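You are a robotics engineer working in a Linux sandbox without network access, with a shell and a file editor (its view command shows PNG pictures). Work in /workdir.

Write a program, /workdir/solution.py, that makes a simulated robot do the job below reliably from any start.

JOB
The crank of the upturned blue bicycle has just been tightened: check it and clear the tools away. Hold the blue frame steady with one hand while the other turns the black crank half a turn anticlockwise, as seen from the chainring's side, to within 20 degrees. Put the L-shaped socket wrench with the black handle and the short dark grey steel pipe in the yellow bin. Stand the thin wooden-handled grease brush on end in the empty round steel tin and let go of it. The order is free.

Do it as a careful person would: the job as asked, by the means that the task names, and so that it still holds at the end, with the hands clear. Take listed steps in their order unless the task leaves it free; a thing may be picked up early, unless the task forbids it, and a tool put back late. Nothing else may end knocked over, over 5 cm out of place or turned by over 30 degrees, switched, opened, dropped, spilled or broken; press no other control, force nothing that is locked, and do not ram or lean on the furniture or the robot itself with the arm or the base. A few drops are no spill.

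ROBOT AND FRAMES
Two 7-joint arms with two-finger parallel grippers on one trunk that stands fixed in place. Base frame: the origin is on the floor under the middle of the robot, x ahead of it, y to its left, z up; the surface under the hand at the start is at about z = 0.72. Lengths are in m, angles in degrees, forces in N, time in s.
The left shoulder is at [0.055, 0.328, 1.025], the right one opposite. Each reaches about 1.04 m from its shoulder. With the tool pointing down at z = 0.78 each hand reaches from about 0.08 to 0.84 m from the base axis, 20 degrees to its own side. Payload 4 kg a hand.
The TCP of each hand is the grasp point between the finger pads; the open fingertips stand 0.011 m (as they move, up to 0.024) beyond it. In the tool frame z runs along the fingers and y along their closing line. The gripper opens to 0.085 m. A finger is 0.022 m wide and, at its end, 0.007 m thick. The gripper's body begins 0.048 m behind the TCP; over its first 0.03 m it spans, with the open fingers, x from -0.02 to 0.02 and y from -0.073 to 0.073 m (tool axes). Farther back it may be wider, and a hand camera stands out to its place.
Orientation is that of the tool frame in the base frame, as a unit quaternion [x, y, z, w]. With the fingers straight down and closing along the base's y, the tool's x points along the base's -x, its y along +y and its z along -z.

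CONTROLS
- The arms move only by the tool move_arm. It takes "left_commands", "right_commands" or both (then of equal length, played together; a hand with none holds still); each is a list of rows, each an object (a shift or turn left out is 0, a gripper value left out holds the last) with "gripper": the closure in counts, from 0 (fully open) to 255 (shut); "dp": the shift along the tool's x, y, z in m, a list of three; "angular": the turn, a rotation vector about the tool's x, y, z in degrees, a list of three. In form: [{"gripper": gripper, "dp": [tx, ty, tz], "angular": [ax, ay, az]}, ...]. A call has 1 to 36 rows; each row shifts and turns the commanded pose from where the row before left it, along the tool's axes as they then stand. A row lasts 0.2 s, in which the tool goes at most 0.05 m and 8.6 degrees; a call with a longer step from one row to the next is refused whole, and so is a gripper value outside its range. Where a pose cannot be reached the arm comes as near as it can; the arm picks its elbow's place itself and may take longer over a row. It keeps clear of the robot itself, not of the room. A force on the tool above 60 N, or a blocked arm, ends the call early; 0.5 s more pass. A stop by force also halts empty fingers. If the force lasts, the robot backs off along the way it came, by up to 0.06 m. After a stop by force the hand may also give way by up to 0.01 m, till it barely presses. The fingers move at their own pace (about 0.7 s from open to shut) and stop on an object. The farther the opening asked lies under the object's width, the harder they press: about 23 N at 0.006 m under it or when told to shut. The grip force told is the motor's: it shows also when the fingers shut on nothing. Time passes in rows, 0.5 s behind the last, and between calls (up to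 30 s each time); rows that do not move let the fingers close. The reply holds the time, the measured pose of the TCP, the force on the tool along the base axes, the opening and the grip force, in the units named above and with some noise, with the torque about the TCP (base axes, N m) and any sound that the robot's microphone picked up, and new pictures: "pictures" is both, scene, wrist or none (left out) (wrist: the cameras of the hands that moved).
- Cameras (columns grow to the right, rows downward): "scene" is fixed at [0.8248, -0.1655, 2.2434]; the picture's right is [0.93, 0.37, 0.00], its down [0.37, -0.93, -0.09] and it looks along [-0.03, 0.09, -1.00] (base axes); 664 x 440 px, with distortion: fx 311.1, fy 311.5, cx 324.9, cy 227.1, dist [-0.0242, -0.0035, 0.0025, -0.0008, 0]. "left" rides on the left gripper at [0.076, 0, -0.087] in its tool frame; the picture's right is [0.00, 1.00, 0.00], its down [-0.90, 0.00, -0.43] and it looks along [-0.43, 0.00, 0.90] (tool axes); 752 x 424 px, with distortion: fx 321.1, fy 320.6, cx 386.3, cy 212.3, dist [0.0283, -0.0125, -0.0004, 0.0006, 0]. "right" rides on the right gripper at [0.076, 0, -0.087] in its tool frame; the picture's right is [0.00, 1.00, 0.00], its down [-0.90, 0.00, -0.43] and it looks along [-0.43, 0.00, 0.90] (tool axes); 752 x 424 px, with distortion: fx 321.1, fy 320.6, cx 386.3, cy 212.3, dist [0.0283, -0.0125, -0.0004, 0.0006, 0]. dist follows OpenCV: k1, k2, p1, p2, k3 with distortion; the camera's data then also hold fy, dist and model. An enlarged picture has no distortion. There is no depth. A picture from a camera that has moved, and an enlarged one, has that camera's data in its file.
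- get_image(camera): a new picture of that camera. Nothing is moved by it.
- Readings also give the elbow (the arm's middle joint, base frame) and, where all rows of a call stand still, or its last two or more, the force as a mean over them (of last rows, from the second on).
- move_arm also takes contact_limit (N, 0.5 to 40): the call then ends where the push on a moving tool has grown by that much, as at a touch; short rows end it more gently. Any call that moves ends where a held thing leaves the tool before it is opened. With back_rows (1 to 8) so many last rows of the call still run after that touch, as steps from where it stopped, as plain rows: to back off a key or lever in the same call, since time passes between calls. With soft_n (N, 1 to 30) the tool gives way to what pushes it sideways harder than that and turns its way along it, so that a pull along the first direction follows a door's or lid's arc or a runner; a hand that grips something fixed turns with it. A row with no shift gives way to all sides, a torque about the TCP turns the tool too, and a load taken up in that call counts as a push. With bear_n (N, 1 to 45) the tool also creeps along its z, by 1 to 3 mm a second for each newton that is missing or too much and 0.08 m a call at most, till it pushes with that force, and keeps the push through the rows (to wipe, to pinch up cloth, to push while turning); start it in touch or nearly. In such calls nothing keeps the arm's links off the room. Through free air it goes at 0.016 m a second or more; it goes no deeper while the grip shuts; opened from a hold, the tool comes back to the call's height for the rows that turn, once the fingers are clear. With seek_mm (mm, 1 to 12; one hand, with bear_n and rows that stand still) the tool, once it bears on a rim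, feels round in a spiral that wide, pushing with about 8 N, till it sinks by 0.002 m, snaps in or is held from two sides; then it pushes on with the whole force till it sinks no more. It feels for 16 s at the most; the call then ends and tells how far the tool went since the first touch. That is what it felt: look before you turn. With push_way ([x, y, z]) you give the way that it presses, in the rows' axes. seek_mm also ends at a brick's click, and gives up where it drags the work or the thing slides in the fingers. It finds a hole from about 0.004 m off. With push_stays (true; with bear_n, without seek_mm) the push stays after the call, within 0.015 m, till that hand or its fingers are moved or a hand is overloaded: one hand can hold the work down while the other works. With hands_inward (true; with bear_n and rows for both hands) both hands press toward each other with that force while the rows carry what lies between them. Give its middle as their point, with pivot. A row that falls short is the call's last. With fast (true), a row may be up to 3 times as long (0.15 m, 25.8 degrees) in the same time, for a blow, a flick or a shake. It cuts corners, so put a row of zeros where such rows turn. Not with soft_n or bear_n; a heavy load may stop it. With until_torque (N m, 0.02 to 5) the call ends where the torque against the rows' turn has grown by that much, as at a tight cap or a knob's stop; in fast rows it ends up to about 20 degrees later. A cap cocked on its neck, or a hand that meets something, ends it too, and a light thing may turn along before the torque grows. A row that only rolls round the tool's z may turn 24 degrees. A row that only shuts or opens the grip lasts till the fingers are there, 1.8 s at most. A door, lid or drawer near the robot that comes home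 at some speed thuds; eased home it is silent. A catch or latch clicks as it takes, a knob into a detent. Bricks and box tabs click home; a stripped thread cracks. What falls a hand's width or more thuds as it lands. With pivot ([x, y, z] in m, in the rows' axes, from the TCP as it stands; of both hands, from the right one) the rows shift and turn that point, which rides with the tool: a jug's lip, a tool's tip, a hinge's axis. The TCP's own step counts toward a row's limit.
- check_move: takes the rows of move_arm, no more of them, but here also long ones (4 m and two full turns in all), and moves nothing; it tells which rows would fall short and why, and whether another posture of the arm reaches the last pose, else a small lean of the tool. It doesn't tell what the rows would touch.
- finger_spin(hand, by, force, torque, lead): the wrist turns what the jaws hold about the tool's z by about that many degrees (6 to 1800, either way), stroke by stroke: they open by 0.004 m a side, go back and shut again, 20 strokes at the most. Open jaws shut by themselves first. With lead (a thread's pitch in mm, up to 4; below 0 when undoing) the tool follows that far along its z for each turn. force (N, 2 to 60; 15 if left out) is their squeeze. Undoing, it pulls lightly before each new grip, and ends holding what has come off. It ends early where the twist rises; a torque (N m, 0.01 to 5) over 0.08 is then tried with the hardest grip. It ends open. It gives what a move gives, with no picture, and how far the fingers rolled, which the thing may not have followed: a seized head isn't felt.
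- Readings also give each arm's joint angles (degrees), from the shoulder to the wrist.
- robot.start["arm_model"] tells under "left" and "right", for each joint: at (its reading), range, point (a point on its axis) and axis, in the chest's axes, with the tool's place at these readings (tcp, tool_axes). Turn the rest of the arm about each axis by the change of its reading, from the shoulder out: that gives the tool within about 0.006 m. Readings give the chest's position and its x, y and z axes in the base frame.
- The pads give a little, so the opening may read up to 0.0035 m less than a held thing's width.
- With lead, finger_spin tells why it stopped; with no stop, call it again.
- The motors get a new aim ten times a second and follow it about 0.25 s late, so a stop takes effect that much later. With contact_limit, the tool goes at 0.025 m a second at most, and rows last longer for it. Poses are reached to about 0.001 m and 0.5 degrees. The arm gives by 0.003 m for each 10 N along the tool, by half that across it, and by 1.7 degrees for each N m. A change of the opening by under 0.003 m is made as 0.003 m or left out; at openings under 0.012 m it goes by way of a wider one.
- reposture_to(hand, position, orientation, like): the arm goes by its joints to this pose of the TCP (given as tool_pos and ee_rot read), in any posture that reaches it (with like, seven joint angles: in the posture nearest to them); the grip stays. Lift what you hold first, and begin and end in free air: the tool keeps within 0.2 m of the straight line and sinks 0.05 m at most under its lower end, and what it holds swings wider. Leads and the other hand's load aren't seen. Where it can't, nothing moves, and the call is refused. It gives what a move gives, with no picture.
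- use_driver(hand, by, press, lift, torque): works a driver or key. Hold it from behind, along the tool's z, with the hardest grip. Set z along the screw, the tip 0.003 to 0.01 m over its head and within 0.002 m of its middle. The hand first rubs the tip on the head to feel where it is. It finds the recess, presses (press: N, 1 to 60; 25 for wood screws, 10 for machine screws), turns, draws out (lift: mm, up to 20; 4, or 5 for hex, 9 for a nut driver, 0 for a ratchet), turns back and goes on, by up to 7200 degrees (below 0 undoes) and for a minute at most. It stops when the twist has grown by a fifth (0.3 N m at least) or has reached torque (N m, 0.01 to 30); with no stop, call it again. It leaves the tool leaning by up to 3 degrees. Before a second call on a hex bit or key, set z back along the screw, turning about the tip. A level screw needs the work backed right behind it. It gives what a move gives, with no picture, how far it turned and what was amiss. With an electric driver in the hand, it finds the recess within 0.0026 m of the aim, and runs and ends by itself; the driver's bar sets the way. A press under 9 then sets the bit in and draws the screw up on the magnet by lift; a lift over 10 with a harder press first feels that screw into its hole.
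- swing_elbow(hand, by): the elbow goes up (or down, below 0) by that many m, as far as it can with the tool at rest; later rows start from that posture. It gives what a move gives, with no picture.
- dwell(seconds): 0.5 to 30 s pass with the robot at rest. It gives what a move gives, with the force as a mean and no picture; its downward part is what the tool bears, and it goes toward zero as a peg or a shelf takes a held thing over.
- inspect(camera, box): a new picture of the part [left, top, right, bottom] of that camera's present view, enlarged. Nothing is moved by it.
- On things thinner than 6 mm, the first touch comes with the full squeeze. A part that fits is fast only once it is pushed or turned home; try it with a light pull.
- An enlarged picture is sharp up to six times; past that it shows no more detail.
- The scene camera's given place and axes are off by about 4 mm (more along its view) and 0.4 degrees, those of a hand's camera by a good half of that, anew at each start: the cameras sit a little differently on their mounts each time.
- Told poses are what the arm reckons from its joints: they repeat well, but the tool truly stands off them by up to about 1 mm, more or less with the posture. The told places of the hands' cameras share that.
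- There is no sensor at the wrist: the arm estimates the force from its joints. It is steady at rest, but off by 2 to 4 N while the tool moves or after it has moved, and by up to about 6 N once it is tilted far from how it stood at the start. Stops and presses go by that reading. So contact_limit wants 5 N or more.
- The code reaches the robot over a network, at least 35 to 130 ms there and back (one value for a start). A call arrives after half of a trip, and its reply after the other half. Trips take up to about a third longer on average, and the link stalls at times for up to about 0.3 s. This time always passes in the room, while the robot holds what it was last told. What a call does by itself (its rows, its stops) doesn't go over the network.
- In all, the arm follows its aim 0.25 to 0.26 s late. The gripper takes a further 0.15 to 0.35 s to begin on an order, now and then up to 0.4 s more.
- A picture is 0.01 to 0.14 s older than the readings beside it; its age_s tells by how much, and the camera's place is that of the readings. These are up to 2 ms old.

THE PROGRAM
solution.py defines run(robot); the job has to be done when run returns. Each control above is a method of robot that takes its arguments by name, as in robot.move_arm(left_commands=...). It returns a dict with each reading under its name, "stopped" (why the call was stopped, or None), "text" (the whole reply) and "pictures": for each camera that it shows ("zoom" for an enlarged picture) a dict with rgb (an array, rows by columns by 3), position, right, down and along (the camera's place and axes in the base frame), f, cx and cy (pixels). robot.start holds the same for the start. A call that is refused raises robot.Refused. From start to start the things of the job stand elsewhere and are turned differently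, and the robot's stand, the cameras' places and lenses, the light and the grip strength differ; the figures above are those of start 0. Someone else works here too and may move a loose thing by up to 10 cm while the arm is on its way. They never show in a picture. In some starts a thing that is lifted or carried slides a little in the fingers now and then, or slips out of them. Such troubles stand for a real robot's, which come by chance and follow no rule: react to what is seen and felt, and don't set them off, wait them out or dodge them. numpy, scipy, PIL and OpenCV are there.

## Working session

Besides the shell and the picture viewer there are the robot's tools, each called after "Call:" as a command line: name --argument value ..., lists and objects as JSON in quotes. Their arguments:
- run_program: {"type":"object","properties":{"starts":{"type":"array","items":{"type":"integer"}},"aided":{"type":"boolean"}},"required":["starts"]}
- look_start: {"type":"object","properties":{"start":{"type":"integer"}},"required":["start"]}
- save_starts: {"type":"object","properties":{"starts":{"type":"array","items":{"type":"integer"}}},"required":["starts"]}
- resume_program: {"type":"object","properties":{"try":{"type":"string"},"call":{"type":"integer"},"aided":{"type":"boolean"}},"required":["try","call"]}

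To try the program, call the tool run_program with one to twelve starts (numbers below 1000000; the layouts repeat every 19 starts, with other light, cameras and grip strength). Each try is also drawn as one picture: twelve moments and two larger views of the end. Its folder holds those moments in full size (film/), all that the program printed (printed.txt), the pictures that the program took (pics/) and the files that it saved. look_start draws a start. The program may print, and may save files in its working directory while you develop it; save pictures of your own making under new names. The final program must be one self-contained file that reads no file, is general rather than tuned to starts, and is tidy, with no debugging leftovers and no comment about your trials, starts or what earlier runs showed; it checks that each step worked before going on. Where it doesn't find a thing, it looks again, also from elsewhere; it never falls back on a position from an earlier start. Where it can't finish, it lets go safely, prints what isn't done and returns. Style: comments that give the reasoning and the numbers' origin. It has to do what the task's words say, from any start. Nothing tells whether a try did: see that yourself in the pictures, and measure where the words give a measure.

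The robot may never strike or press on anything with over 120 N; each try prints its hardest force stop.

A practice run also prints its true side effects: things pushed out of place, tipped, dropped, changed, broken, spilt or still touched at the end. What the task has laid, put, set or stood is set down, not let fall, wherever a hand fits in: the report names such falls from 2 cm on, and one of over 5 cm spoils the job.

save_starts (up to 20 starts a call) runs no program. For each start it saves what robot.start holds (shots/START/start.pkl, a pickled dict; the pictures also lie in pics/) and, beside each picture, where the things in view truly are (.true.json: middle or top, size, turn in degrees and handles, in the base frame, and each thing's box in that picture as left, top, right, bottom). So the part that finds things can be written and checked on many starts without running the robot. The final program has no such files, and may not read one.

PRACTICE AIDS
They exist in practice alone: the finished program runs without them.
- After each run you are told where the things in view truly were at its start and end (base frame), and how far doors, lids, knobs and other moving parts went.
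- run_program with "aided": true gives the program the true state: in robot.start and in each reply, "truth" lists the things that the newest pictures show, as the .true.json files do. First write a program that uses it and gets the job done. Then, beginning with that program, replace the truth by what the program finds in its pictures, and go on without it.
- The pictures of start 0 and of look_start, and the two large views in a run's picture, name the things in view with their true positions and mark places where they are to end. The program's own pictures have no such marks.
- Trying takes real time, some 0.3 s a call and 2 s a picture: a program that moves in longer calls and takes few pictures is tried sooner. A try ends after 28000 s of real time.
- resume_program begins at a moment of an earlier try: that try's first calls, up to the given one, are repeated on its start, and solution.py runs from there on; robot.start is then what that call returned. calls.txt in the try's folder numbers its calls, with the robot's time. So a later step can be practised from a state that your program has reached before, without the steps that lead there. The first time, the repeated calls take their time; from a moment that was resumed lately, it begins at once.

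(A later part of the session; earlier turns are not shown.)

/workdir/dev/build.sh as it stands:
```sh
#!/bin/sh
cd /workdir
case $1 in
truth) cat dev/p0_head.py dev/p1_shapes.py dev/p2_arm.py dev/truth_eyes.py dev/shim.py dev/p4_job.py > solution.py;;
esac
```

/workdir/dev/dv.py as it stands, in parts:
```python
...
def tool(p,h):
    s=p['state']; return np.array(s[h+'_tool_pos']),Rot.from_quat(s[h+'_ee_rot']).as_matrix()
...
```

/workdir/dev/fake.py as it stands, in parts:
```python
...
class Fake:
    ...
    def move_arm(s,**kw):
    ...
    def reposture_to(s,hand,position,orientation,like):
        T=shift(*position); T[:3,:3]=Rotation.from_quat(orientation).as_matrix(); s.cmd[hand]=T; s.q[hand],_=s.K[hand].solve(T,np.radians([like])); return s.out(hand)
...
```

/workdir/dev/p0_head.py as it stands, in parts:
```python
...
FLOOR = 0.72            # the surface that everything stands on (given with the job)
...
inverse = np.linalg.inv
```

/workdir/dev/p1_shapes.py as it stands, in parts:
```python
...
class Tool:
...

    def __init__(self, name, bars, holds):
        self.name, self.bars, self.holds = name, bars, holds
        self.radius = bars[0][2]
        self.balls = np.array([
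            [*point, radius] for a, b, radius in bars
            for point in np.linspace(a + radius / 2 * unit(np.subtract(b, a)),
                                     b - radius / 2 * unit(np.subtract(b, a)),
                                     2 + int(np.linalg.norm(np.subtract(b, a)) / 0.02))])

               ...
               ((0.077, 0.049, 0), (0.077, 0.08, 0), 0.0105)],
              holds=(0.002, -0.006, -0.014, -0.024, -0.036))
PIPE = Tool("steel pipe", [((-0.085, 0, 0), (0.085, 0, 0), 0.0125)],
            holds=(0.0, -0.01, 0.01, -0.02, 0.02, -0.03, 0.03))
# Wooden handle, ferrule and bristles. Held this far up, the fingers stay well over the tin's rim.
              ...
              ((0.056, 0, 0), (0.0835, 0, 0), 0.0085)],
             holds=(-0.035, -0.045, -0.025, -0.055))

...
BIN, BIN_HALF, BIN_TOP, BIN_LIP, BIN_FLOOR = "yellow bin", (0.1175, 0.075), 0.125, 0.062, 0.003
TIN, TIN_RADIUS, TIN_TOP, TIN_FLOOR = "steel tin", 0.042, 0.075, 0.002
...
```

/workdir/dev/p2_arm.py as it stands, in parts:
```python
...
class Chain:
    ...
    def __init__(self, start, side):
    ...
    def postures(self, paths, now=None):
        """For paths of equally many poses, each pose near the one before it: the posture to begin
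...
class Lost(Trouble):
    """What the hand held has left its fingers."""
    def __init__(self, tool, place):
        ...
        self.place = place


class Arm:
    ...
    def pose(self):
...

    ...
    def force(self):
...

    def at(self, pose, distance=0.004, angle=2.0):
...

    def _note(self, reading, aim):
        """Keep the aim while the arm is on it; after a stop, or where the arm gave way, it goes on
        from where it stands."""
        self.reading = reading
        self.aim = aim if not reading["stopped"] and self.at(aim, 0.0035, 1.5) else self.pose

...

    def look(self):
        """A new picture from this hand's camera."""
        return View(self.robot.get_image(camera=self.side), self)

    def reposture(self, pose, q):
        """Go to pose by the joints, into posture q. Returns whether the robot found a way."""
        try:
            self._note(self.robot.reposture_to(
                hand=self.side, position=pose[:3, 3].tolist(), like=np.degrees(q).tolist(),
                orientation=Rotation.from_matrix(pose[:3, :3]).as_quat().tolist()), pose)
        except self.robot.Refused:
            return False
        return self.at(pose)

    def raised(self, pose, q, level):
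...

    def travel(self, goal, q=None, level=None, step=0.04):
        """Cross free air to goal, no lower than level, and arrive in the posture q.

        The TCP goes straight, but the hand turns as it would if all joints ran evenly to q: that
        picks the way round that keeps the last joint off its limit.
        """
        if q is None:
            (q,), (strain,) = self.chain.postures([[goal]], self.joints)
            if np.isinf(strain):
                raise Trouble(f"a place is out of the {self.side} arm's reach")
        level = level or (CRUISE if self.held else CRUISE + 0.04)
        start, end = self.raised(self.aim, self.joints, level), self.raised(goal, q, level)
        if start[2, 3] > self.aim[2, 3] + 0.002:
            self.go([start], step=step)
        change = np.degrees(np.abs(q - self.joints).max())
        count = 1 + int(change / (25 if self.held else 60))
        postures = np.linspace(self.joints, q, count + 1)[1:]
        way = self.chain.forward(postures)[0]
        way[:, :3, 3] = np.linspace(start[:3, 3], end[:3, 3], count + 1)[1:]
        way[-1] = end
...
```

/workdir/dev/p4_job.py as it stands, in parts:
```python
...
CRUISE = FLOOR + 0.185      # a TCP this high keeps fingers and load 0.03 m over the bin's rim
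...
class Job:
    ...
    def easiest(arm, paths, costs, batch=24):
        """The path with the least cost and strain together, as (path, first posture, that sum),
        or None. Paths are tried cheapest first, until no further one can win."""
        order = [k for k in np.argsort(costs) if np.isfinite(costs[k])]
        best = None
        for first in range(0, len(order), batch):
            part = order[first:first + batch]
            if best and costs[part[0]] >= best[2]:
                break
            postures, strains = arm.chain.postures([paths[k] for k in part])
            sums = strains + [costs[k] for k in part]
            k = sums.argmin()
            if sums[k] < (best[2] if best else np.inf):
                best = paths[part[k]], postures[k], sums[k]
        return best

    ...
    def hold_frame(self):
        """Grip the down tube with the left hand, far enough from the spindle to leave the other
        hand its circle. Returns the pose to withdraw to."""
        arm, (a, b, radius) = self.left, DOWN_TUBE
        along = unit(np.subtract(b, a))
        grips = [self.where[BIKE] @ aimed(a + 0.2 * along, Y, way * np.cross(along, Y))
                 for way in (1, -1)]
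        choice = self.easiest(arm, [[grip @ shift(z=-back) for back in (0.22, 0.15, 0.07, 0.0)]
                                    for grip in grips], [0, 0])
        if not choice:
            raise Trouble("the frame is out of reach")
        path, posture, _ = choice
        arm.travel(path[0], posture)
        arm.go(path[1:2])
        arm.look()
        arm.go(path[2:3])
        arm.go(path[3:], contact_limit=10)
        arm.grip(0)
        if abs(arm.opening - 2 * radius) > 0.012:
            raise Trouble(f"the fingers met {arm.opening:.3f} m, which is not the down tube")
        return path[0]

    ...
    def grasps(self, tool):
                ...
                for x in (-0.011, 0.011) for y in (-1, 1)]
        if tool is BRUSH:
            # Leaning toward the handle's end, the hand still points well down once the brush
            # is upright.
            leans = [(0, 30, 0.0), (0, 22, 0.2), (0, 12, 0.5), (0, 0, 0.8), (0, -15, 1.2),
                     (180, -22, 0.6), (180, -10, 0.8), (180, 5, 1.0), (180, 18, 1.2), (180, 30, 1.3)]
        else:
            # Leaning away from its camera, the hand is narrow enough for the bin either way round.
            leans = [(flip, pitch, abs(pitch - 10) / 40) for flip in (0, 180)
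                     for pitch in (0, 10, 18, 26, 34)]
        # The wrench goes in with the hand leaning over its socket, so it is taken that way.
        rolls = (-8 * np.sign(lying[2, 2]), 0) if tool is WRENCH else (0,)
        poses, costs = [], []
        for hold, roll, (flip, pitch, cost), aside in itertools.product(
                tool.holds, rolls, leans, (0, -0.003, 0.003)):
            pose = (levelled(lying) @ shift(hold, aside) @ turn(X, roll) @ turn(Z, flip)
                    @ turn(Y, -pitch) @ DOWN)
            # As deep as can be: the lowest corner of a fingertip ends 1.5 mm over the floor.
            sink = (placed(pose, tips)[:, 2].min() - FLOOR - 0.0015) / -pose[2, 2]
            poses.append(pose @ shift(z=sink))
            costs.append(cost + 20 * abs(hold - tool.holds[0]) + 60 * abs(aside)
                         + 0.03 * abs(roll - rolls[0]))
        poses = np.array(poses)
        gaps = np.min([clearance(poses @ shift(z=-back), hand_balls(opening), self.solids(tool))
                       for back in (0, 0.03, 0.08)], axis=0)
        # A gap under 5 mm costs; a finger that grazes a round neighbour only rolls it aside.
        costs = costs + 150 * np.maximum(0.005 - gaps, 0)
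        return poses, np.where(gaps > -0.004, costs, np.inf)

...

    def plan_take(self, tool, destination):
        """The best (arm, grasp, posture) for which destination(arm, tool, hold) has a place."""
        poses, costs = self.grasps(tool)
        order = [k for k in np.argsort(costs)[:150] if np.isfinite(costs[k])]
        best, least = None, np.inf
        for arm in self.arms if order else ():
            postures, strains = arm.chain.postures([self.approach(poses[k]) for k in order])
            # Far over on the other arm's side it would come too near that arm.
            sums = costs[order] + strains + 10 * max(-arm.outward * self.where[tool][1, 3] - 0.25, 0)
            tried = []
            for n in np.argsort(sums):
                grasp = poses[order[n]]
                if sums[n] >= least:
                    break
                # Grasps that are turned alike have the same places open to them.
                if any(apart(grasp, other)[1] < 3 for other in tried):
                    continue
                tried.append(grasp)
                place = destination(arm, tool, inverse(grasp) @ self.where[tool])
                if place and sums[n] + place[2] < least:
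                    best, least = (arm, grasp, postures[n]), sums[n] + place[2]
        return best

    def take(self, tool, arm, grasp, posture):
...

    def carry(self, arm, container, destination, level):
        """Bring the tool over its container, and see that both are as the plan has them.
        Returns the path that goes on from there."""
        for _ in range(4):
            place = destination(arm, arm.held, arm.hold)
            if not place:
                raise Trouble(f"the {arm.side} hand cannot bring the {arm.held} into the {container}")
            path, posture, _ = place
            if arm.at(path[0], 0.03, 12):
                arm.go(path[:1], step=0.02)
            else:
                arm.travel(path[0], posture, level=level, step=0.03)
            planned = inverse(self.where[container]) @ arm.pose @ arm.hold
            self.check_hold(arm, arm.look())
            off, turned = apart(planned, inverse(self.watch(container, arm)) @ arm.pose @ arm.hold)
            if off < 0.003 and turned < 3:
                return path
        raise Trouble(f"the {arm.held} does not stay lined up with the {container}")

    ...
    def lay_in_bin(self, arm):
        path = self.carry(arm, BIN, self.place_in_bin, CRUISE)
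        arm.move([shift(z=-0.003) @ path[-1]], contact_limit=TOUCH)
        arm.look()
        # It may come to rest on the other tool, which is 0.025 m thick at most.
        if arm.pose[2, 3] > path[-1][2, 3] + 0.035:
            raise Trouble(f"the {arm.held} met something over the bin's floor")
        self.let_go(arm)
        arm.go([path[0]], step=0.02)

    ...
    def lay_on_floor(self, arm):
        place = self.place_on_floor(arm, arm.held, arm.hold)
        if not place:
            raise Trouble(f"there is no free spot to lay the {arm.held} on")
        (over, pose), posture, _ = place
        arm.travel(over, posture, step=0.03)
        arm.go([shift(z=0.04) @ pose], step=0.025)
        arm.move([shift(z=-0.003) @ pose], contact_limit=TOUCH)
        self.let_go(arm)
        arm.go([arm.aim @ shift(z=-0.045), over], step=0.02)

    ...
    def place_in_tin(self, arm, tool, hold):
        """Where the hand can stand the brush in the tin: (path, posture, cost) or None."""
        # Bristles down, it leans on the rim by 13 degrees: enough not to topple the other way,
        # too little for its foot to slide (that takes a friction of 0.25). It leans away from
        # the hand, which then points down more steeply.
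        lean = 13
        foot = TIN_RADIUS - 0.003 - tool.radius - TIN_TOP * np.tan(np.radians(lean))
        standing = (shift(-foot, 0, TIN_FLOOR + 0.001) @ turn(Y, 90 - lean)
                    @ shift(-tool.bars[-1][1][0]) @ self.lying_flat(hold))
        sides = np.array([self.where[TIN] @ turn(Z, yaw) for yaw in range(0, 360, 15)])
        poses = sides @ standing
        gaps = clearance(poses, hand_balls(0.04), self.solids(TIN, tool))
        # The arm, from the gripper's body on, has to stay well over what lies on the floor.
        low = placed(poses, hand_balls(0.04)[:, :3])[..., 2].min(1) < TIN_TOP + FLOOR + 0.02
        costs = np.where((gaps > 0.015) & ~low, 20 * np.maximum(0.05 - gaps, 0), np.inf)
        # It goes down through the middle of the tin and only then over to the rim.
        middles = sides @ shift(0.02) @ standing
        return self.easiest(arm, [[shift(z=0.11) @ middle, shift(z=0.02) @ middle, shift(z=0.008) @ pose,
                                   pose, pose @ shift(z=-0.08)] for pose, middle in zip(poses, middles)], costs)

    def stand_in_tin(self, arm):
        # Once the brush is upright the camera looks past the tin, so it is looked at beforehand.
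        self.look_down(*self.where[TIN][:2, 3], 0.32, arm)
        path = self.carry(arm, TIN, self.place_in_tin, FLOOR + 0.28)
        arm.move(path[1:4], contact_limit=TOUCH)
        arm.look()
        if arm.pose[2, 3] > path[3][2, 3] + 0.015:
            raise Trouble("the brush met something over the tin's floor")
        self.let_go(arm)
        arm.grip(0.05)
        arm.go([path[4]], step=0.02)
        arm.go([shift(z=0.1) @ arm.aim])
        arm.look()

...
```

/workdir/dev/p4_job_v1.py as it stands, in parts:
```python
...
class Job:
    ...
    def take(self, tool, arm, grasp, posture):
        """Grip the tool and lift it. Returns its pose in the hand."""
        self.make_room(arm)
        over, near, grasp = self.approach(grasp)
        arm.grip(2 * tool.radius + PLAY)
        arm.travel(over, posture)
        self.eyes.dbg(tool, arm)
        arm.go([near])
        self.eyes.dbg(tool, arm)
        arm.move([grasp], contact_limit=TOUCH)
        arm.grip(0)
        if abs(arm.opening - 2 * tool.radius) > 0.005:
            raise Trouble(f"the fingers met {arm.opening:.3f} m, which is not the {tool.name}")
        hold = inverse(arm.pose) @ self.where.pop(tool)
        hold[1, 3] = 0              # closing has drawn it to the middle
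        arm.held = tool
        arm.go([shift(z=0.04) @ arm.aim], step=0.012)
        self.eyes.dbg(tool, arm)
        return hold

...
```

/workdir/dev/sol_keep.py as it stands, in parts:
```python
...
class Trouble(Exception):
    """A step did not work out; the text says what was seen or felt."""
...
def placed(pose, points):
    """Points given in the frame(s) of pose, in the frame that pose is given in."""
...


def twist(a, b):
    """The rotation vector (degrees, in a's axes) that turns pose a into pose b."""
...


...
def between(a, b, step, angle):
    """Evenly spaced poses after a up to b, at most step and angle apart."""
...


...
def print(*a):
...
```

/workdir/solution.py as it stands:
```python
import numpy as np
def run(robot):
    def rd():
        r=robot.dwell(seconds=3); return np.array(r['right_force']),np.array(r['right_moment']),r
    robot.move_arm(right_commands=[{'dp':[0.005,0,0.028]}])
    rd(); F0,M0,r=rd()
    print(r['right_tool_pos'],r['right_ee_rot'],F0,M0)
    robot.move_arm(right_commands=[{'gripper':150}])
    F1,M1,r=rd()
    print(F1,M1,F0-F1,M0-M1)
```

View /workdir/v/m.png

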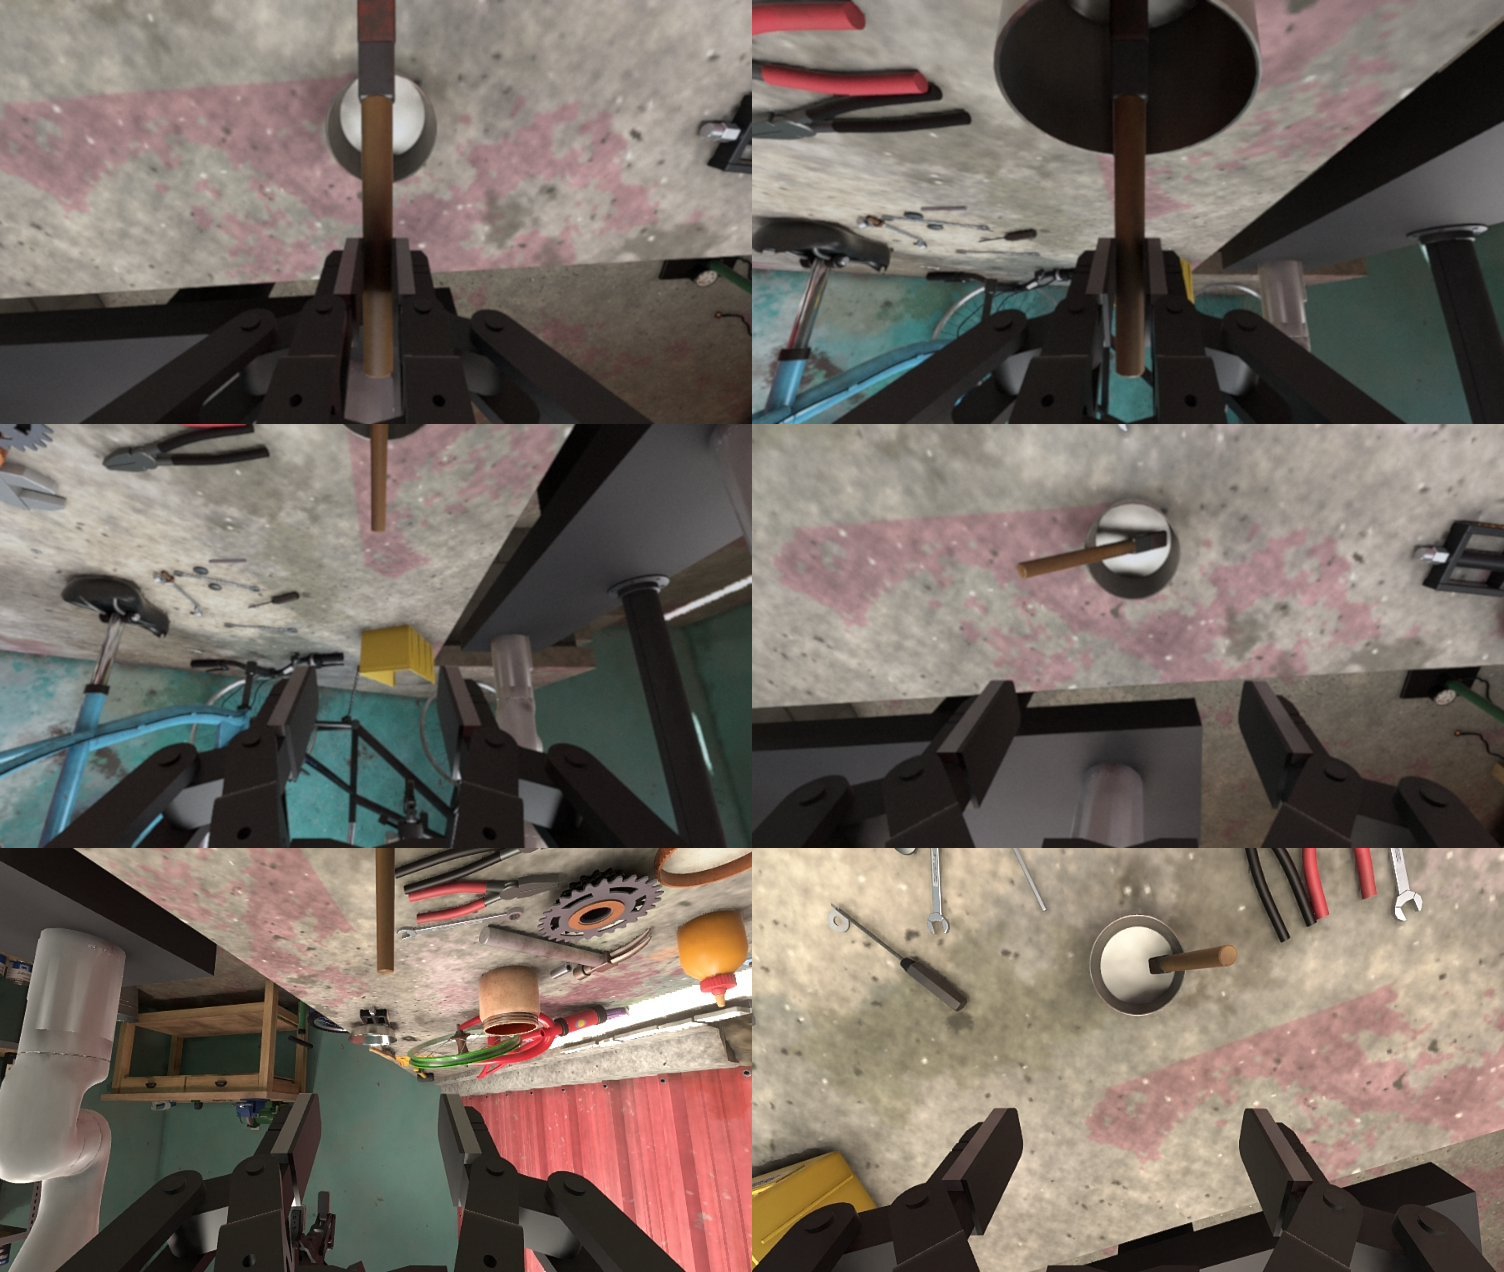

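```bash
cd /workdir && python3 - <<'E'
s=open('/workdir/dev/p2_arm.py').read()
a=s.index('    def _note(self'); b=s.index('    def look(self)')
s=s[:a]+'''    def _send(self, rows, aim, **options):
        """Play rows that end at aim. After a stop the robot goes on from where the hand stands."""
        self.reading = self.robot.move_arm(**{self.side + "_commands": rows}, **options)
        self.aim = self.pose if self.reading["stopped"] else aim
        if self.held and self.opening < 0.003:
            tool, self.held = self.held, None
            raise Lost(tool, self.pose)
        return self.reading["stopped"]

    def move(self, way, step=0.04, angle=7.5, **options):
        """Go in straight lines through the poses of way. Returns why it stopped early, or None."""
        poses = [self.aim]
        for goal in way:
            poses += between(poses[-1], goal, step, angle)
        for first in range(0, len(poses) - 1, 36):                  # 36 rows to a call
            part = poses[first:first + 37]
            rows = [{"dp": (inverse(a) @ b)[:3, 3].tolist(), "angular": twist(a, b).tolist()}
                    for a, b in zip(part, part[1:])]
            if stopped := self._send(rows, part[-1], **options):
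                return stopped
        if not self.at(self.aim, 0.002, 1.0):                       # an outstretched arm lags
            if stopped := self._send([{}, {}], self.aim):
                return stopped
        if not self.at(self.aim, 0.003, 1.5):                       # it fell short, or gave way
            self.aim = self.pose
        return None

    def go(self, way, **options):
        """Move where nothing should be met, and make sure of arriving."""
        stopped = self.move(way, **options)
        if not stopped and not self.at(way[-1], 0.003, 1.5):
            stopped = self.move(way[-1:], **options)
        if stopped or not self.at(way[-1]):
            raise Trouble(f"the {self.side} hand did not get to its place ({stopped or 'out of reach'})")

    def grip(self, opening):
        """Set the opening (0.335 mm to a count); 0 presses with the whole force."""
        if opening and abs(opening - self.opening) < 0.002:
            return
        before = self.pose
        self._send([{"gripper": int(np.clip(round(255 - opening / 0.000335), 0, 255))}], self.aim)
        if not self.at(before, 0.0015):     # closing fingers draw the hand onto a fixed thing
            self.aim = self.pose

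'''+s[b:]
s=s.replace('''            self._note(self.robot.reposture_to(
                hand=self.side, position=pose[:3, 3].tolist(), like=np.degrees(q).tolist(),
                orientation=Rotation.from_matrix(pose[:3, :3]).as_quat().tolist()), pose)
        except self.robot.Refused:
            return False
        return self.at(pose)
''','''            self.reading = self.robot.reposture_to(
                hand=self.side, position=pose[:3, 3].tolist(), like=np.degrees(q).tolist(),
                orientation=Rotation.from_matrix(pose[:3, :3]).as_quat().tolist())
        except self.robot.Refused:
            return False
        arrived = not self.reading["stopped"] and self.at(pose, 0.01, 4)
        self.aim = pose if arrived else self.pose
        return arrived
''')
s=s.replace('''    def travel(self, goal, q=None, level=None, step=0.04):
        """Cross free air to goal, no lower than level, and arrive in the posture q.
''','''    def travel(self, goal, q=None):
        """Cross over everything on the floor to goal, and arrive in the posture q.
''')
s=s.replace('''        level = level or (CRUISE if self.held else CRUISE + 0.04)
''','''        # A move by the joints may sag by 0.05 m; a load may tip a little further than it was seen.
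        level, step = CRUISE + 0.04, 0.04
        if self.held:
            load = placed(np.array([self.aim, goal]) @ self.hold, self.held.balls[:, :3])
            hanging = ([[self.aim[2, 3]], [goal[2, 3]]] - load[..., 2]).max()
            level, step = FLOOR + BIN_TOP + 0.05 + max(hanging, 0.035), 0.03
''')
open('/workdir/dev/p2_arm.py','w').write(s)

s=open('/workdir/dev/p4_job.py').read()
s=s.replace("postures, strains = arm.chain.postures([paths[k] for k in part])","postures, strains = arm.chain.postures([paths[k] for k in part], now)")
s=s.replace('''        best = None
        for first in range(0, len(order), batch):''','''        best, now = None, arm.joints if arm.held else None
        for first in range(0, len(order), batch):''')
s=s.replace("arm.travel(path[0], posture, level=level, step=0.03)","arm.travel(path[0], posture)")
s=s.replace("def carry(self, arm, container, destination, level):","def carry(self, arm, container, destination):")
s=s.replace("self.carry(arm, BIN, self.place_in_bin, CRUISE)","self.carry(arm, BIN, self.place_in_bin)").replace("self.carry(arm, TIN, self.place_in_tin, FLOOR + 0.28)","self.carry(arm, TIN, self.place_in_tin)")
s=s.replace("arm.travel(over, posture, step=0.03)","arm.travel(over, posture)")
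s=s.replace("rolls = (-8 * np.sign(lying[2, 2]), 0) if","rolls = (-4 * np.sign(lying[2, 2]), 0) if")
s=s.replace('''            leans = [(flip, pitch, abs(pitch - 10) / 40) for flip in (0, 180)
                     for pitch in (0, 10, 18, 26, 34)]''','''            # But the more it leans, the less of the pads bears on the tool.
            leans = [(flip, pitch, cost) for flip in (0, 180)
                     for pitch, cost in ((0, 0.2), (10, 0.0), (18, 0.3), (26, 0.8), (34, 1.5))]''')
s=s.replace("costs.append(cost + 20 * abs(hold - tool.holds[0]) + 60 * abs(aside)","costs.append(cost + tool.weight * 25 * abs(hold - tool.holds[0]) + 60 * abs(aside)")
s=s.replace("lean = 13","lean = 9").replace("by 13 degrees","by 9 degrees").replace("friction of 0.25","friction of 0.17").replace("foot = TIN_RADIUS - 0.003 -","foot = TIN_RADIUS - 0.002 -")
s=s.replace('''    def plan_take(self, tool, destination):
        """The best (arm, grasp, posture) for which destination(arm, tool, hold) has a place."""''','''    def plan_take(self, tool, destination, least=np.inf):
        """The best (arm, grasp, posture) for which destination(arm, tool, hold) has a place, if
        the two together cost less than least."""''')
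s=s.replace("        best, least = None, np.inf\n","        best = None\n")
s=s.replace("                    best, least = (arm, grasp, postures[n]), sums[n] + place[2]\n        return best","                    best, least = (arm, grasp, postures[n]), sums[n] + place[2]\n        print('  plan', tool, destination.__name__, best and best[0].side, round(least, 2), best and (inverse(best[1]) @ self.where[tool])[:3, [0, 3]].T.round(3).tolist())\n        return best")
open('/workdir/dev/p4_job.py','w').write(s)

s=open('/workdir/dev/p1_shapes.py').read()
s=s.replace('''    def __init__(self, name, bars, holds):
        self.name, self.bars, self.holds = name, bars, holds''','''    def __init__(self, name, bars, holds, weight):
        self.name, self.bars, self.holds, self.weight = name, bars, holds, weight''')
s=s.replace("holds=(0.002, -0.006, -0.014, -0.024, -0.036))","holds=(0.005, 0.0, -0.007, -0.014, -0.024), weight=4.0)")
s=s.replace("holds=(0.0, -0.01, 0.01, -0.02, 0.02, -0.03, 0.03))","holds=(0.0, -0.01, 0.01, -0.02, 0.02, -0.03, 0.03), weight=2.0)")
s=s.replace("holds=(-0.035, -0.045, -0.025, -0.055))","holds=(-0.035, -0.045, -0.025, -0.055), weight=0.5)")
open('/workdir/dev/p1_shapes.py','w').write(s)
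E
dev/build.sh truth; cd /tmp && OMP_NUM_THREADS=1 python3 /workdir/dev/fake.py $(seq 0 18) > /tmp/f.txt 2>&1; grep -n "Trying\|Looking\|Error\|Trouble:\|short" /tmp/f.txt | cut -c1-200 | uniq -f1 -c | head; grep "=== start\|plan" /tmp/log.txt | sed 's/  plan //; s/place_//; s/socket //; s/steel //; s/grease //'
```

```text
=== start 0
wrench in_bin right 2.79 [[0.951, -0.0, 0.309], [-0.005, 0.003, 0.018]]
pipe in_bin right 2.21 [[-0.985, 0.0, -0.174], [0.0, -0.0, 0.014]]
brush in_tin right 0.11 [[0.866, -0.0, 0.5], [0.03, 0.0, 0.041]]
=== start 1
wrench in_bin right 4.25 [[0.899, -0.0, 0.438], [-0.005, 0.003, 0.019]]
pipe in_bin right 4.01 [[-0.899, 0.0, -0.438], [0.0, -0.0, 0.016]]
brush in_tin left 0.67 [[0.927, -0.0, 0.375], [0.032, 0.0, 0.035]]
=== start 2
wrench in_bin right 3.5 [[0.985, -0.0, 0.174], [-0.005, 0.003, 0.017]]
pipe in_bin right 2.05 [[-0.985, 0.0, -0.174], [0.0, 0.0, 0.014]]
brush in_tin left 0.53 [[0.927, -0.0, 0.375], [0.032, 0.0, 0.035]]
=== start 3
wrench in_bin right 2.49 [[0.985, -0.0, 0.174], [-0.005, 0.003, 0.017]]
pipe in_bin right 1.7 [[-0.985, 0.0, -0.174], [0.0, 0.0, 0.014]]
brush in_tin left 0.53 [[0.927, -0.0, 0.375], [0.032, -0.0, 0.035]]
=== start 4
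wrench in_bin right 2.67 [[0.951, -0.0, 0.309], [-0.005, 0.003, 0.018]]
pipe in_bin right 1.81 [[-0.985, 0.0, -0.174], [0.0, -0.0, 0.014]]
brush in_tin left 0.09 [[0.866, -0.0, 0.5], [0.03, -0.0, 0.041]]
=== start 5
wrench in_bin right 3.94 [[0.899, -0.0, 0.438], [-0.005, 0.003, 0.019]]
pipe in_bin right 1.75 [[-0.985, 0.0, -0.174], [0.0, -0.0, 0.014]]
brush in_tin left 0.09 [[0.866, -0.0, 0.5], [0.03, -0.0, 0.041]]
=== start 6
wrench in_bin right 2.36 [[0.985, -0.0, 0.174], [-0.005, 0.003, 0.017]]
pipe in_bin right 1.86 [[-0.985, 0.0, -0.174], [0.0, 0.0, 0.014]]
brush in_tin None inf None
brush on_floor right 2.45 [[-0.866, 0.0, -0.5], [-0.03, 0.0, 0.006]]
brush in_tin left 1.04 [[-0.985, 0.0, 0.174], [-0.034, -0.0, 0.03]]
=== start 7
wrench in_bin right 2.54 [[0.951, -0.0, 0.309], [-0.005, 0.003, 0.018]]
pipe in_bin right 1.77 [[-0.985, 0.0, -0.174], [0.0, -0.0, 0.014]]
brush in_tin right 0.59 [[0.927, -0.0, 0.375], [0.032, 0.0, 0.035]]
=== start 8
wrench in_bin None inf None
wrench on_floor right 0.9 [[0.951, -0.0, 0.309], [-0.005, 0.003, 0.018]]
wrench in_bin left 2.11 [[-0.985, -0.0, -0.174], [0.005, 0.0, 0.022]]
pipe in_bin right 3.01 [[-0.951, 0.0, -0.309], [0.0, -0.0, 0.015]]
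brush in_tin right 0.24 [[0.866, -0.0, 0.5], [0.03, 0.0, 0.041]]
=== start 9
wrench in_bin right 3.37 [[0.899, -0.0, 0.438], [-0.005, 0.003, 0.019]]
pipe in_bin right 2.17 [[-0.951, 0.0, -0.309], [-0.0, -0.0, 0.015]]
brush in_tin left 0.09 [[0.866, -0.0, 0.5], [0.03, 0.0, 0.041]]
=== start 10
wrench in_bin right 4.33 [[0.899, -0.0, 0.438], [-0.005, 0.003, 0.019]]
pipe in_bin right 1.68 [[-0.985, 0.0, -0.174], [0.0, 0.0, 0.014]]
brush in_tin left 0.27 [[0.866, -0.0, 0.5], [0.022, 0.0, 0.036]]
=== start 11
wrench in_bin right 2.47 [[0.985, -0.0, 0.174], [-0.005, 0.003, 0.017]]
pipe in_bin right 1.74 [[-0.985, 0.0, -0.174], [0.0, -0.0, 0.014]]
brush in_tin left 0.17 [[0.866, -0.0, 0.5], [0.03, 0.0, 0.041]]
=== start 12
wrench in_bin right 2.67 [[0.951, -0.0, 0.309], [-0.005, 0.003, 0.018]]
pipe in_bin right 2.39 [[-0.951, 0.0, -0.309], [0.0, -0.0, 0.015]]
brush in_tin right 0.72 [[0.927, -0.0, 0.375], [0.023, -0.003, 0.032]]
=== start 13
wrench in_bin right 2.39 [[0.985, -0.0, 0.174], [-0.005, 0.003, 0.017]]
pipe in_bin right 1.87 [[-0.951, 0.0, -0.309], [-0.0, -0.0, 0.015]]
brush in_tin right 0.22 [[0.866, -0.0, 0.5], [0.03, 0.0, 0.041]]
=== start 14
wrench in_bin right 2.53 [[0.985, -0.0, 0.174], [-0.005, 0.003, 0.017]]
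pipe in_bin right 1.73 [[-0.985, 0.0, -0.174], [0.0, -0.0, 0.014]]
brush in_tin right 0.26 [[0.866, -0.0, 0.5], [0.03, 0.0, 0.041]]
=== start 15
wrench in_bin right 3.73 [[0.985, -0.0, 0.174], [-0.005, 0.003, 0.017]]
pipe in_bin right 1.84 [[-0.985, 0.0, -0.174], [0.0, -0.0, 0.014]]
brush in_tin left 0.26 [[0.866, -0.0, 0.5], [0.03, 0.0, 0.041]]
=== start 16
wrench in_bin right 2.53 [[0.985, -0.0, 0.174], [-0.005, 0.003, 0.017]]
pipe in_bin right 1.76 [[-0.985, 0.0, -0.174], [0.0, 0.0, 0.014]]
brush in_tin left 0.54 [[0.927, -0.0, 0.375], [0.032, -0.0, 0.035]]
=== start 17
wrench in_bin right 2.39 [[0.985, -0.0, 0.174], [-0.005, 0.003, 0.017]]
pipe in_bin right 2.11 [[-0.985, 0.0, -0.174], [0.0, -0.0, 0.014]]
brush in_tin right 0.52 [[0.927, -0.0, 0.375], [0.032, -0.0, 0.035]]
=== start 18
wrench in_bin right 2.53 [[0.985, -0.0, 0.174], [-0.005, 0.003, 0.017]]
pipe in_bin right 1.91 [[-0.985, 0.0, -0.174], [0.0, -0.0, 0.014]]
brush in_tin right 0.12 [[0.866, -0.0, 0.5], [0.03, 0.0, 0.041]]
```

```bash
cd /workdir; ls; ls dev runs; wc -l dev/*.py; cat dev/build.sh; cat dev/p0_head.py dev/p1_shapes.py
```

```text
dev
pics
runs
shots
solution.py
start0
tab.py
v
dev:
build.sh
dv.py
e1.py
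e2.py
e3.py
e4.py
fake.py
kin.py
mont.py
p0_head.py
p1_shapes.py
p2_arm.py
p4_job.py
p4_job_v1.py
shim.py
sol_keep.py
t_arm.py
truth_eyes.py
xlib.py

runs:
002_start0
003_start0
004_start0
005_start8
006_start8
007_start1
007_start6
007_start8
008_start0
008_start10
008_start2
008_start3
008_start4
008_start5
008_start7
008_start9
009_start3
    52 dev/dv.py
    17 dev/e1.py
    37 dev/e2.py
    34 dev/e3.py
    59 dev/e4.py
    42 dev/fake.py
    25 dev/kin.py
    15 dev/mont.py
    77 dev/p0_head.py
   157 dev/p1_shapes.py
   231 dev/p2_arm.py
   516 dev/p4_job.py
   363 dev/p4_job_v1.py
    22 dev/shim.py
  1025 dev/sol_keep.py
    39 dev/t_arm.py
    36 dev/truth_eyes.py
    51 dev/xlib.py
  2798 total
#!/bin/sh
cd /workdir
case $1 in
truth) cat dev/p0_head.py dev/p1_shapes.py dev/p2_arm.py dev/truth_eyes.py dev/shim.py dev/p4_job.py > solution.py;;
esac
import itertools

import cv2
import numpy as np
from scipy import ndimage, optimize
from scipy.spatial.transform import Rotation

FLOOR = 0.72            # the surface that everything stands on (given with the job)
X, Y, Z = np.eye(3)


class Trouble(Exception):
    """A step did not work out; the text says what was seen or felt."""


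# ---------------------------------------------------------------- geometry
# Poses are 4 x 4 matrices, lengths are in m and angles in degrees.

def unit(v):
    return np.asarray(v, float) / np.linalg.norm(v, axis=-1, keepdims=True)


def shift(x=0.0, y=0.0, z=0.0):
    pose = np.eye(4)
    pose[:3, 3] = x, y, z
    return pose


def turn(axis, degrees):
    pose = np.eye(4)
    pose[:3, :3] = Rotation.from_rotvec(np.radians(degrees) * axis).as_matrix()
    return pose


def aimed(origin, z_axis, y_axis):
    """The pose at origin with this z axis, and its y axis as near y_axis as can be."""
    z = unit(z_axis)
    x = unit(np.cross(y_axis, z))
    pose = shift(*origin)
    pose[:3, :3] = np.column_stack([x, np.cross(z, x), z])
    return pose


def placed(pose, points):
    """Points given in the frame(s) of pose, in the frame that pose is given in."""
    return np.asarray(points) @ np.swapaxes(pose[..., :3, :3], -1, -2) + pose[..., None, :3, 3]


def twist(a, b):
    """The rotation vector (degrees, in a's axes) that turns pose a into pose b."""
    return Rotation.from_matrix(a[:3, :3].T @ b[:3, :3]).as_rotvec(degrees=True)


def apart(a, b):
    """Distance and angle between two poses."""
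    return np.linalg.norm(a[:3, 3] - b[:3, 3]), np.linalg.norm(twist(a, b))


def between(a, b, step, angle):
    """Evenly spaced poses after a up to b, at most step and angle apart."""
    distance, degrees = apart(a, b)
    count = max(1, int(np.ceil(max(distance / step, degrees / angle))))
    way, vector = b[:3, 3] - a[:3, 3], twist(a, b)
    return [shift(*way * k / count) @ a @ turn(vector, k / count) for k in range(1, count + 1)]


def heading(pose):
    """The compass direction of a pose's x axis."""
    return np.degrees(np.arctan2(pose[1, 0], pose[0, 0]))


def wrapped(degrees):
    return (degrees + 180.0) % 360.0 - 180.0


inverse = np.linalg.inv


# ---------------------------------------------------------------- shapes
# The sizes below are those of the things themselves, read off enlarged pictures.
# Where each thing stands is always taken from the cameras.

class Solid:
    """A box with rounded edges; with half sizes of zero it is a rod or a ball."""

    def __init__(self, pose, half, radius=0.0):
        self.back, self.half, self.radius = inverse(pose), np.array(half), radius

    def distance(self, points):
        over = np.abs(points @ self.back[:3, :3].T + self.back[:3, 3]) - self.half
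        return (np.linalg.norm(np.maximum(over, 0), axis=-1)
                + np.minimum(over.max(-1), 0) - self.radius)


def block(pose, low, high):
    low, high = np.array(low), np.array(high)
    return Solid(pose @ shift(*(low + high) / 2), (high - low) / 2)


def rod(pose, a, b, radius):
    """A round bar from a to b (in the frame of pose) with its ends rounded inward."""
    a, b = np.array(a, float), np.array(b, float)
    half = max(np.linalg.norm(b - a) / 2 - radius / 2, 0.0)
    return Solid(pose @ aimed((a + b) / 2, b - a, np.eye(3)[np.abs(b - a).argmin()]),
                 (0, 0, half), radius)


def clearance(poses, balls, solids):
    """For each pose, the least gap between the balls (x, y, z, radius) on it and the solids."""
    centres = placed(np.asarray(poses), balls[:, :3])
    gaps = [solid.distance(centres) - balls[:, 3] for solid in solids]
    return np.min(gaps, axis=(0, -1)) if gaps else np.ones(centres.shape[:-2])


class Tool:
    """A long thing that lies on the floor, as round bars (from, to, radius) in its own frame.

    x runs along the first bar, which is the one to grip; holds are the places along it where
    the fingers may go, the best one first.
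    """

    def __init__(self, name, bars, holds, weight):
        self.name, self.bars, self.holds, self.weight = name, bars, holds, weight
        self.radius = bars[0][2]
        self.balls = np.array([
            [*point, radius] for a, b, radius in bars
            for point in np.linspace(a + radius / 2 * unit(np.subtract(b, a)),
                                     b - radius / 2 * unit(np.subtract(b, a)),
                                     2 + int(np.linalg.norm(np.subtract(b, a)) / 0.02))])

    def __str__(self):
        return self.name

    def solids(self, pose):
        return [rod(pose, *bar) for bar in self.bars]


# Handle, shaft, then head, shank and socket, which stand off sideways along +y. It balances
# near the handle's inner end.
WRENCH = Tool("socket wrench",
              [((-0.0975, 0, 0), (0.0165, 0, 0), 0.0105), ((0.0165, 0, 0), (0.0975, 0, 0), 0.0053),
               ((0.077, -0.0105, 0), (0.077, 0.0105, 0), 0.0105),
               ((0.077, 0.0105, 0), (0.077, 0.049, 0), 0.0065),
               ((0.077, 0.049, 0), (0.077, 0.08, 0), 0.0105)],
              holds=(0.005, 0.0, -0.007, -0.014, -0.024), weight=4.0)
PIPE = Tool("steel pipe", [((-0.085, 0, 0), (0.085, 0, 0), 0.0125)],
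            holds=(0.0, -0.01, 0.01, -0.02, 0.02, -0.03, 0.03), weight=2.0)
# Wooden handle, ferrule and bristles. Held this far up, the fingers stay well over the tin's rim.
BRUSH = Tool("grease brush",
             [((-0.0835, 0, 0), (0.031, 0, 0), 0.0065), ((0.031, 0, 0), (0.056, 0, 0), 0.0085),
              ((0.056, 0, 0), (0.0835, 0, 0), 0.0085)],
             holds=(-0.035, -0.045, -0.025, -0.055), weight=0.5)

# The bin's frame lies on the floor under its middle, with x toward its low, open front.
BIN, BIN_HALF, BIN_TOP, BIN_LIP, BIN_FLOOR = "yellow bin", (0.1175, 0.075), 0.125, 0.062, 0.003
TIN, TIN_RADIUS, TIN_TOP, TIN_FLOOR = "steel tin", 0.042, 0.075, 0.002


def bin_solids(pose):
    """Side walls, their turned-in front edges, back wall, its ledge, and front lip."""
    (length, width), top = BIN_HALF, BIN_TOP
    return [block(pose, *corners) for corners in (
        ((-length, 0.071, 0), (length, width, top)), ((-length, -width, 0), (length, -0.071, top)),
        ((0.112, 0.061, 0), (length, width, top)), ((0.112, -width, 0), (length, -0.061, top)),
        ((-length, -width, 0), (-0.112, width, top)),
        ((-length, -width, 0.105), (-0.104, width, top)),
        ((0.111, -width, 0), (length, width, BIN_LIP)))]


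def tin_solids(pose):
    return [Solid(pose @ shift(z=0.033), (0, 0, 0.033), TIN_RADIUS + 0.001)]


# The bicycle's frame has its origin in the middle of the crank's spindle, x toward the rear,
# z up and y away from the chainring's side.
BIKE, SPINDLE_HEIGHT = "blue frame", 0.563
DOWN_TUBE = ((-0.09, 0, -0.053), (-0.46, 0, -0.274), 0.024)
BLUE_TUBES = [
    DOWN_TUBE,
    ((-0.004, 0, -0.09), (-0.012, 0, -0.36), 0.016),                        # seat tube
    ((-0.47, 0, -0.25), (-0.485, 0, -0.37), 0.022),                         # head tube
    ((-0.46, 0, -0.345), (-0.26, 0, -0.33), 0.02),                          # top tube, which is bent
    ((-0.26, 0, -0.33), (-0.02, 0, -0.27), 0.02),
    ((0.09, -0.04, -0.04), (0.31, -0.065, -0.135), 0.012),                  # chain stays
    ((0.09, 0.04, -0.04), (0.31, 0.065, -0.135), 0.012),
    ((0.02, -0.02, -0.275), (0.31, -0.065, -0.15), 0.008),                  # seat stays
    ((0.02, 0.02, -0.275), (0.31, 0.065, -0.15), 0.008)]
BIKE_PARTS = [
    ((-0.14, 0, -0.52), (0.13, 0, -0.52), 0.065),                           # saddle
    ((-0.012, 0, -0.36), (-0.02, 0, -0.52), 0.016),                         # seat post
    ((0.3, -0.08, -0.11), (0.46, -0.08, -0.11), 0.06),                      # derailleur
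    ((-0.5, 0, -0.25), (-0.5, 0, 0.2), 0.1),                                # fork
    ((-0.48, -0.32, -0.52), (-0.48, 0.32, -0.52), 0.07)]                    # handlebar
CRANK_LENGTH, CRANK_OUT = 0.153, 0.072      # spindle to pedal eye; the arm's middle off the frame's
RING_RADIUS, RING_OUT = 0.081, 0.05


def bike_solids(pose):
    return [rod(pose, *bar) for bar in BLUE_TUBES + BIKE_PARTS]


# The robot's own plate, the columns of its arms and its mast.
ROBOT_STAND = [block(np.eye(4), (-0.11, -0.47, 0.0), (0.175, 0.47, 0.745))] + [
    rod(np.eye(4), (x, y, 0.7), (x, y, top), 0.065)
    for x, y, top in ((0.06, 0.33, 1.1), (0.06, -0.33, 1.1), (-0.06, 0.0, 1.7))]


CAMERA = np.array([0.076, 0.0, -0.087])     # a hand camera's place in the tool's frame


def fingertip(opening):
    """How far the fingertips stand beyond the TCP: they swing on links 0.057 m long, from
    0.024 m when nearly shut to 0.011 m when open."""
    return 0.024 - 0.057 + np.sqrt(0.057 ** 2 - (opening / 2 - 0.0052) ** 2)


def hand_balls(opening):
    """The hand as balls (x, y, z, radius) in the tool's frame."""
    half, tip = opening / 2, fingertip(opening)
    knuckle = 0.058 + 0.1 * half + 0.004 * (half / 0.0425) ** 2
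    balls = [(0, 0, -0.075, 0.025), (0, 0, -0.125, 0.042), (-0.043, 0, -0.1, 0.022),
             (0.081, 0, -0.102, 0.021)]                                     # body and camera
    balls += [(0, 0, z, 0.047) for z in (-0.17, -0.22, -0.27, -0.31)]       # wrist
    for y in (-1, 1):
        balls += [(0.055, 0.028 * y, -0.155, 0.025), (0, 0.02 * y, -0.085, 0.022),
                  (0, y * (half + 0.016), tip - 0.051, 0.013),
                  (0, y * (half + 0.014 + knuckle) / 2, tip - 0.074, 0.011)]
        for x in (-1, 1):
            balls += [(0.0075 * x, y * (half + 0.0035), tip - 0.0035, 0.0035),
                      (0.008 * x, y * knuckle, tip - 0.097, 0.007)]
            balls += [(0.005 * x, y * (half + 0.0065), tip - back, 0.0065)
                      for back in (0.013, 0.024, 0.035)]
    return np.array(balls)
```

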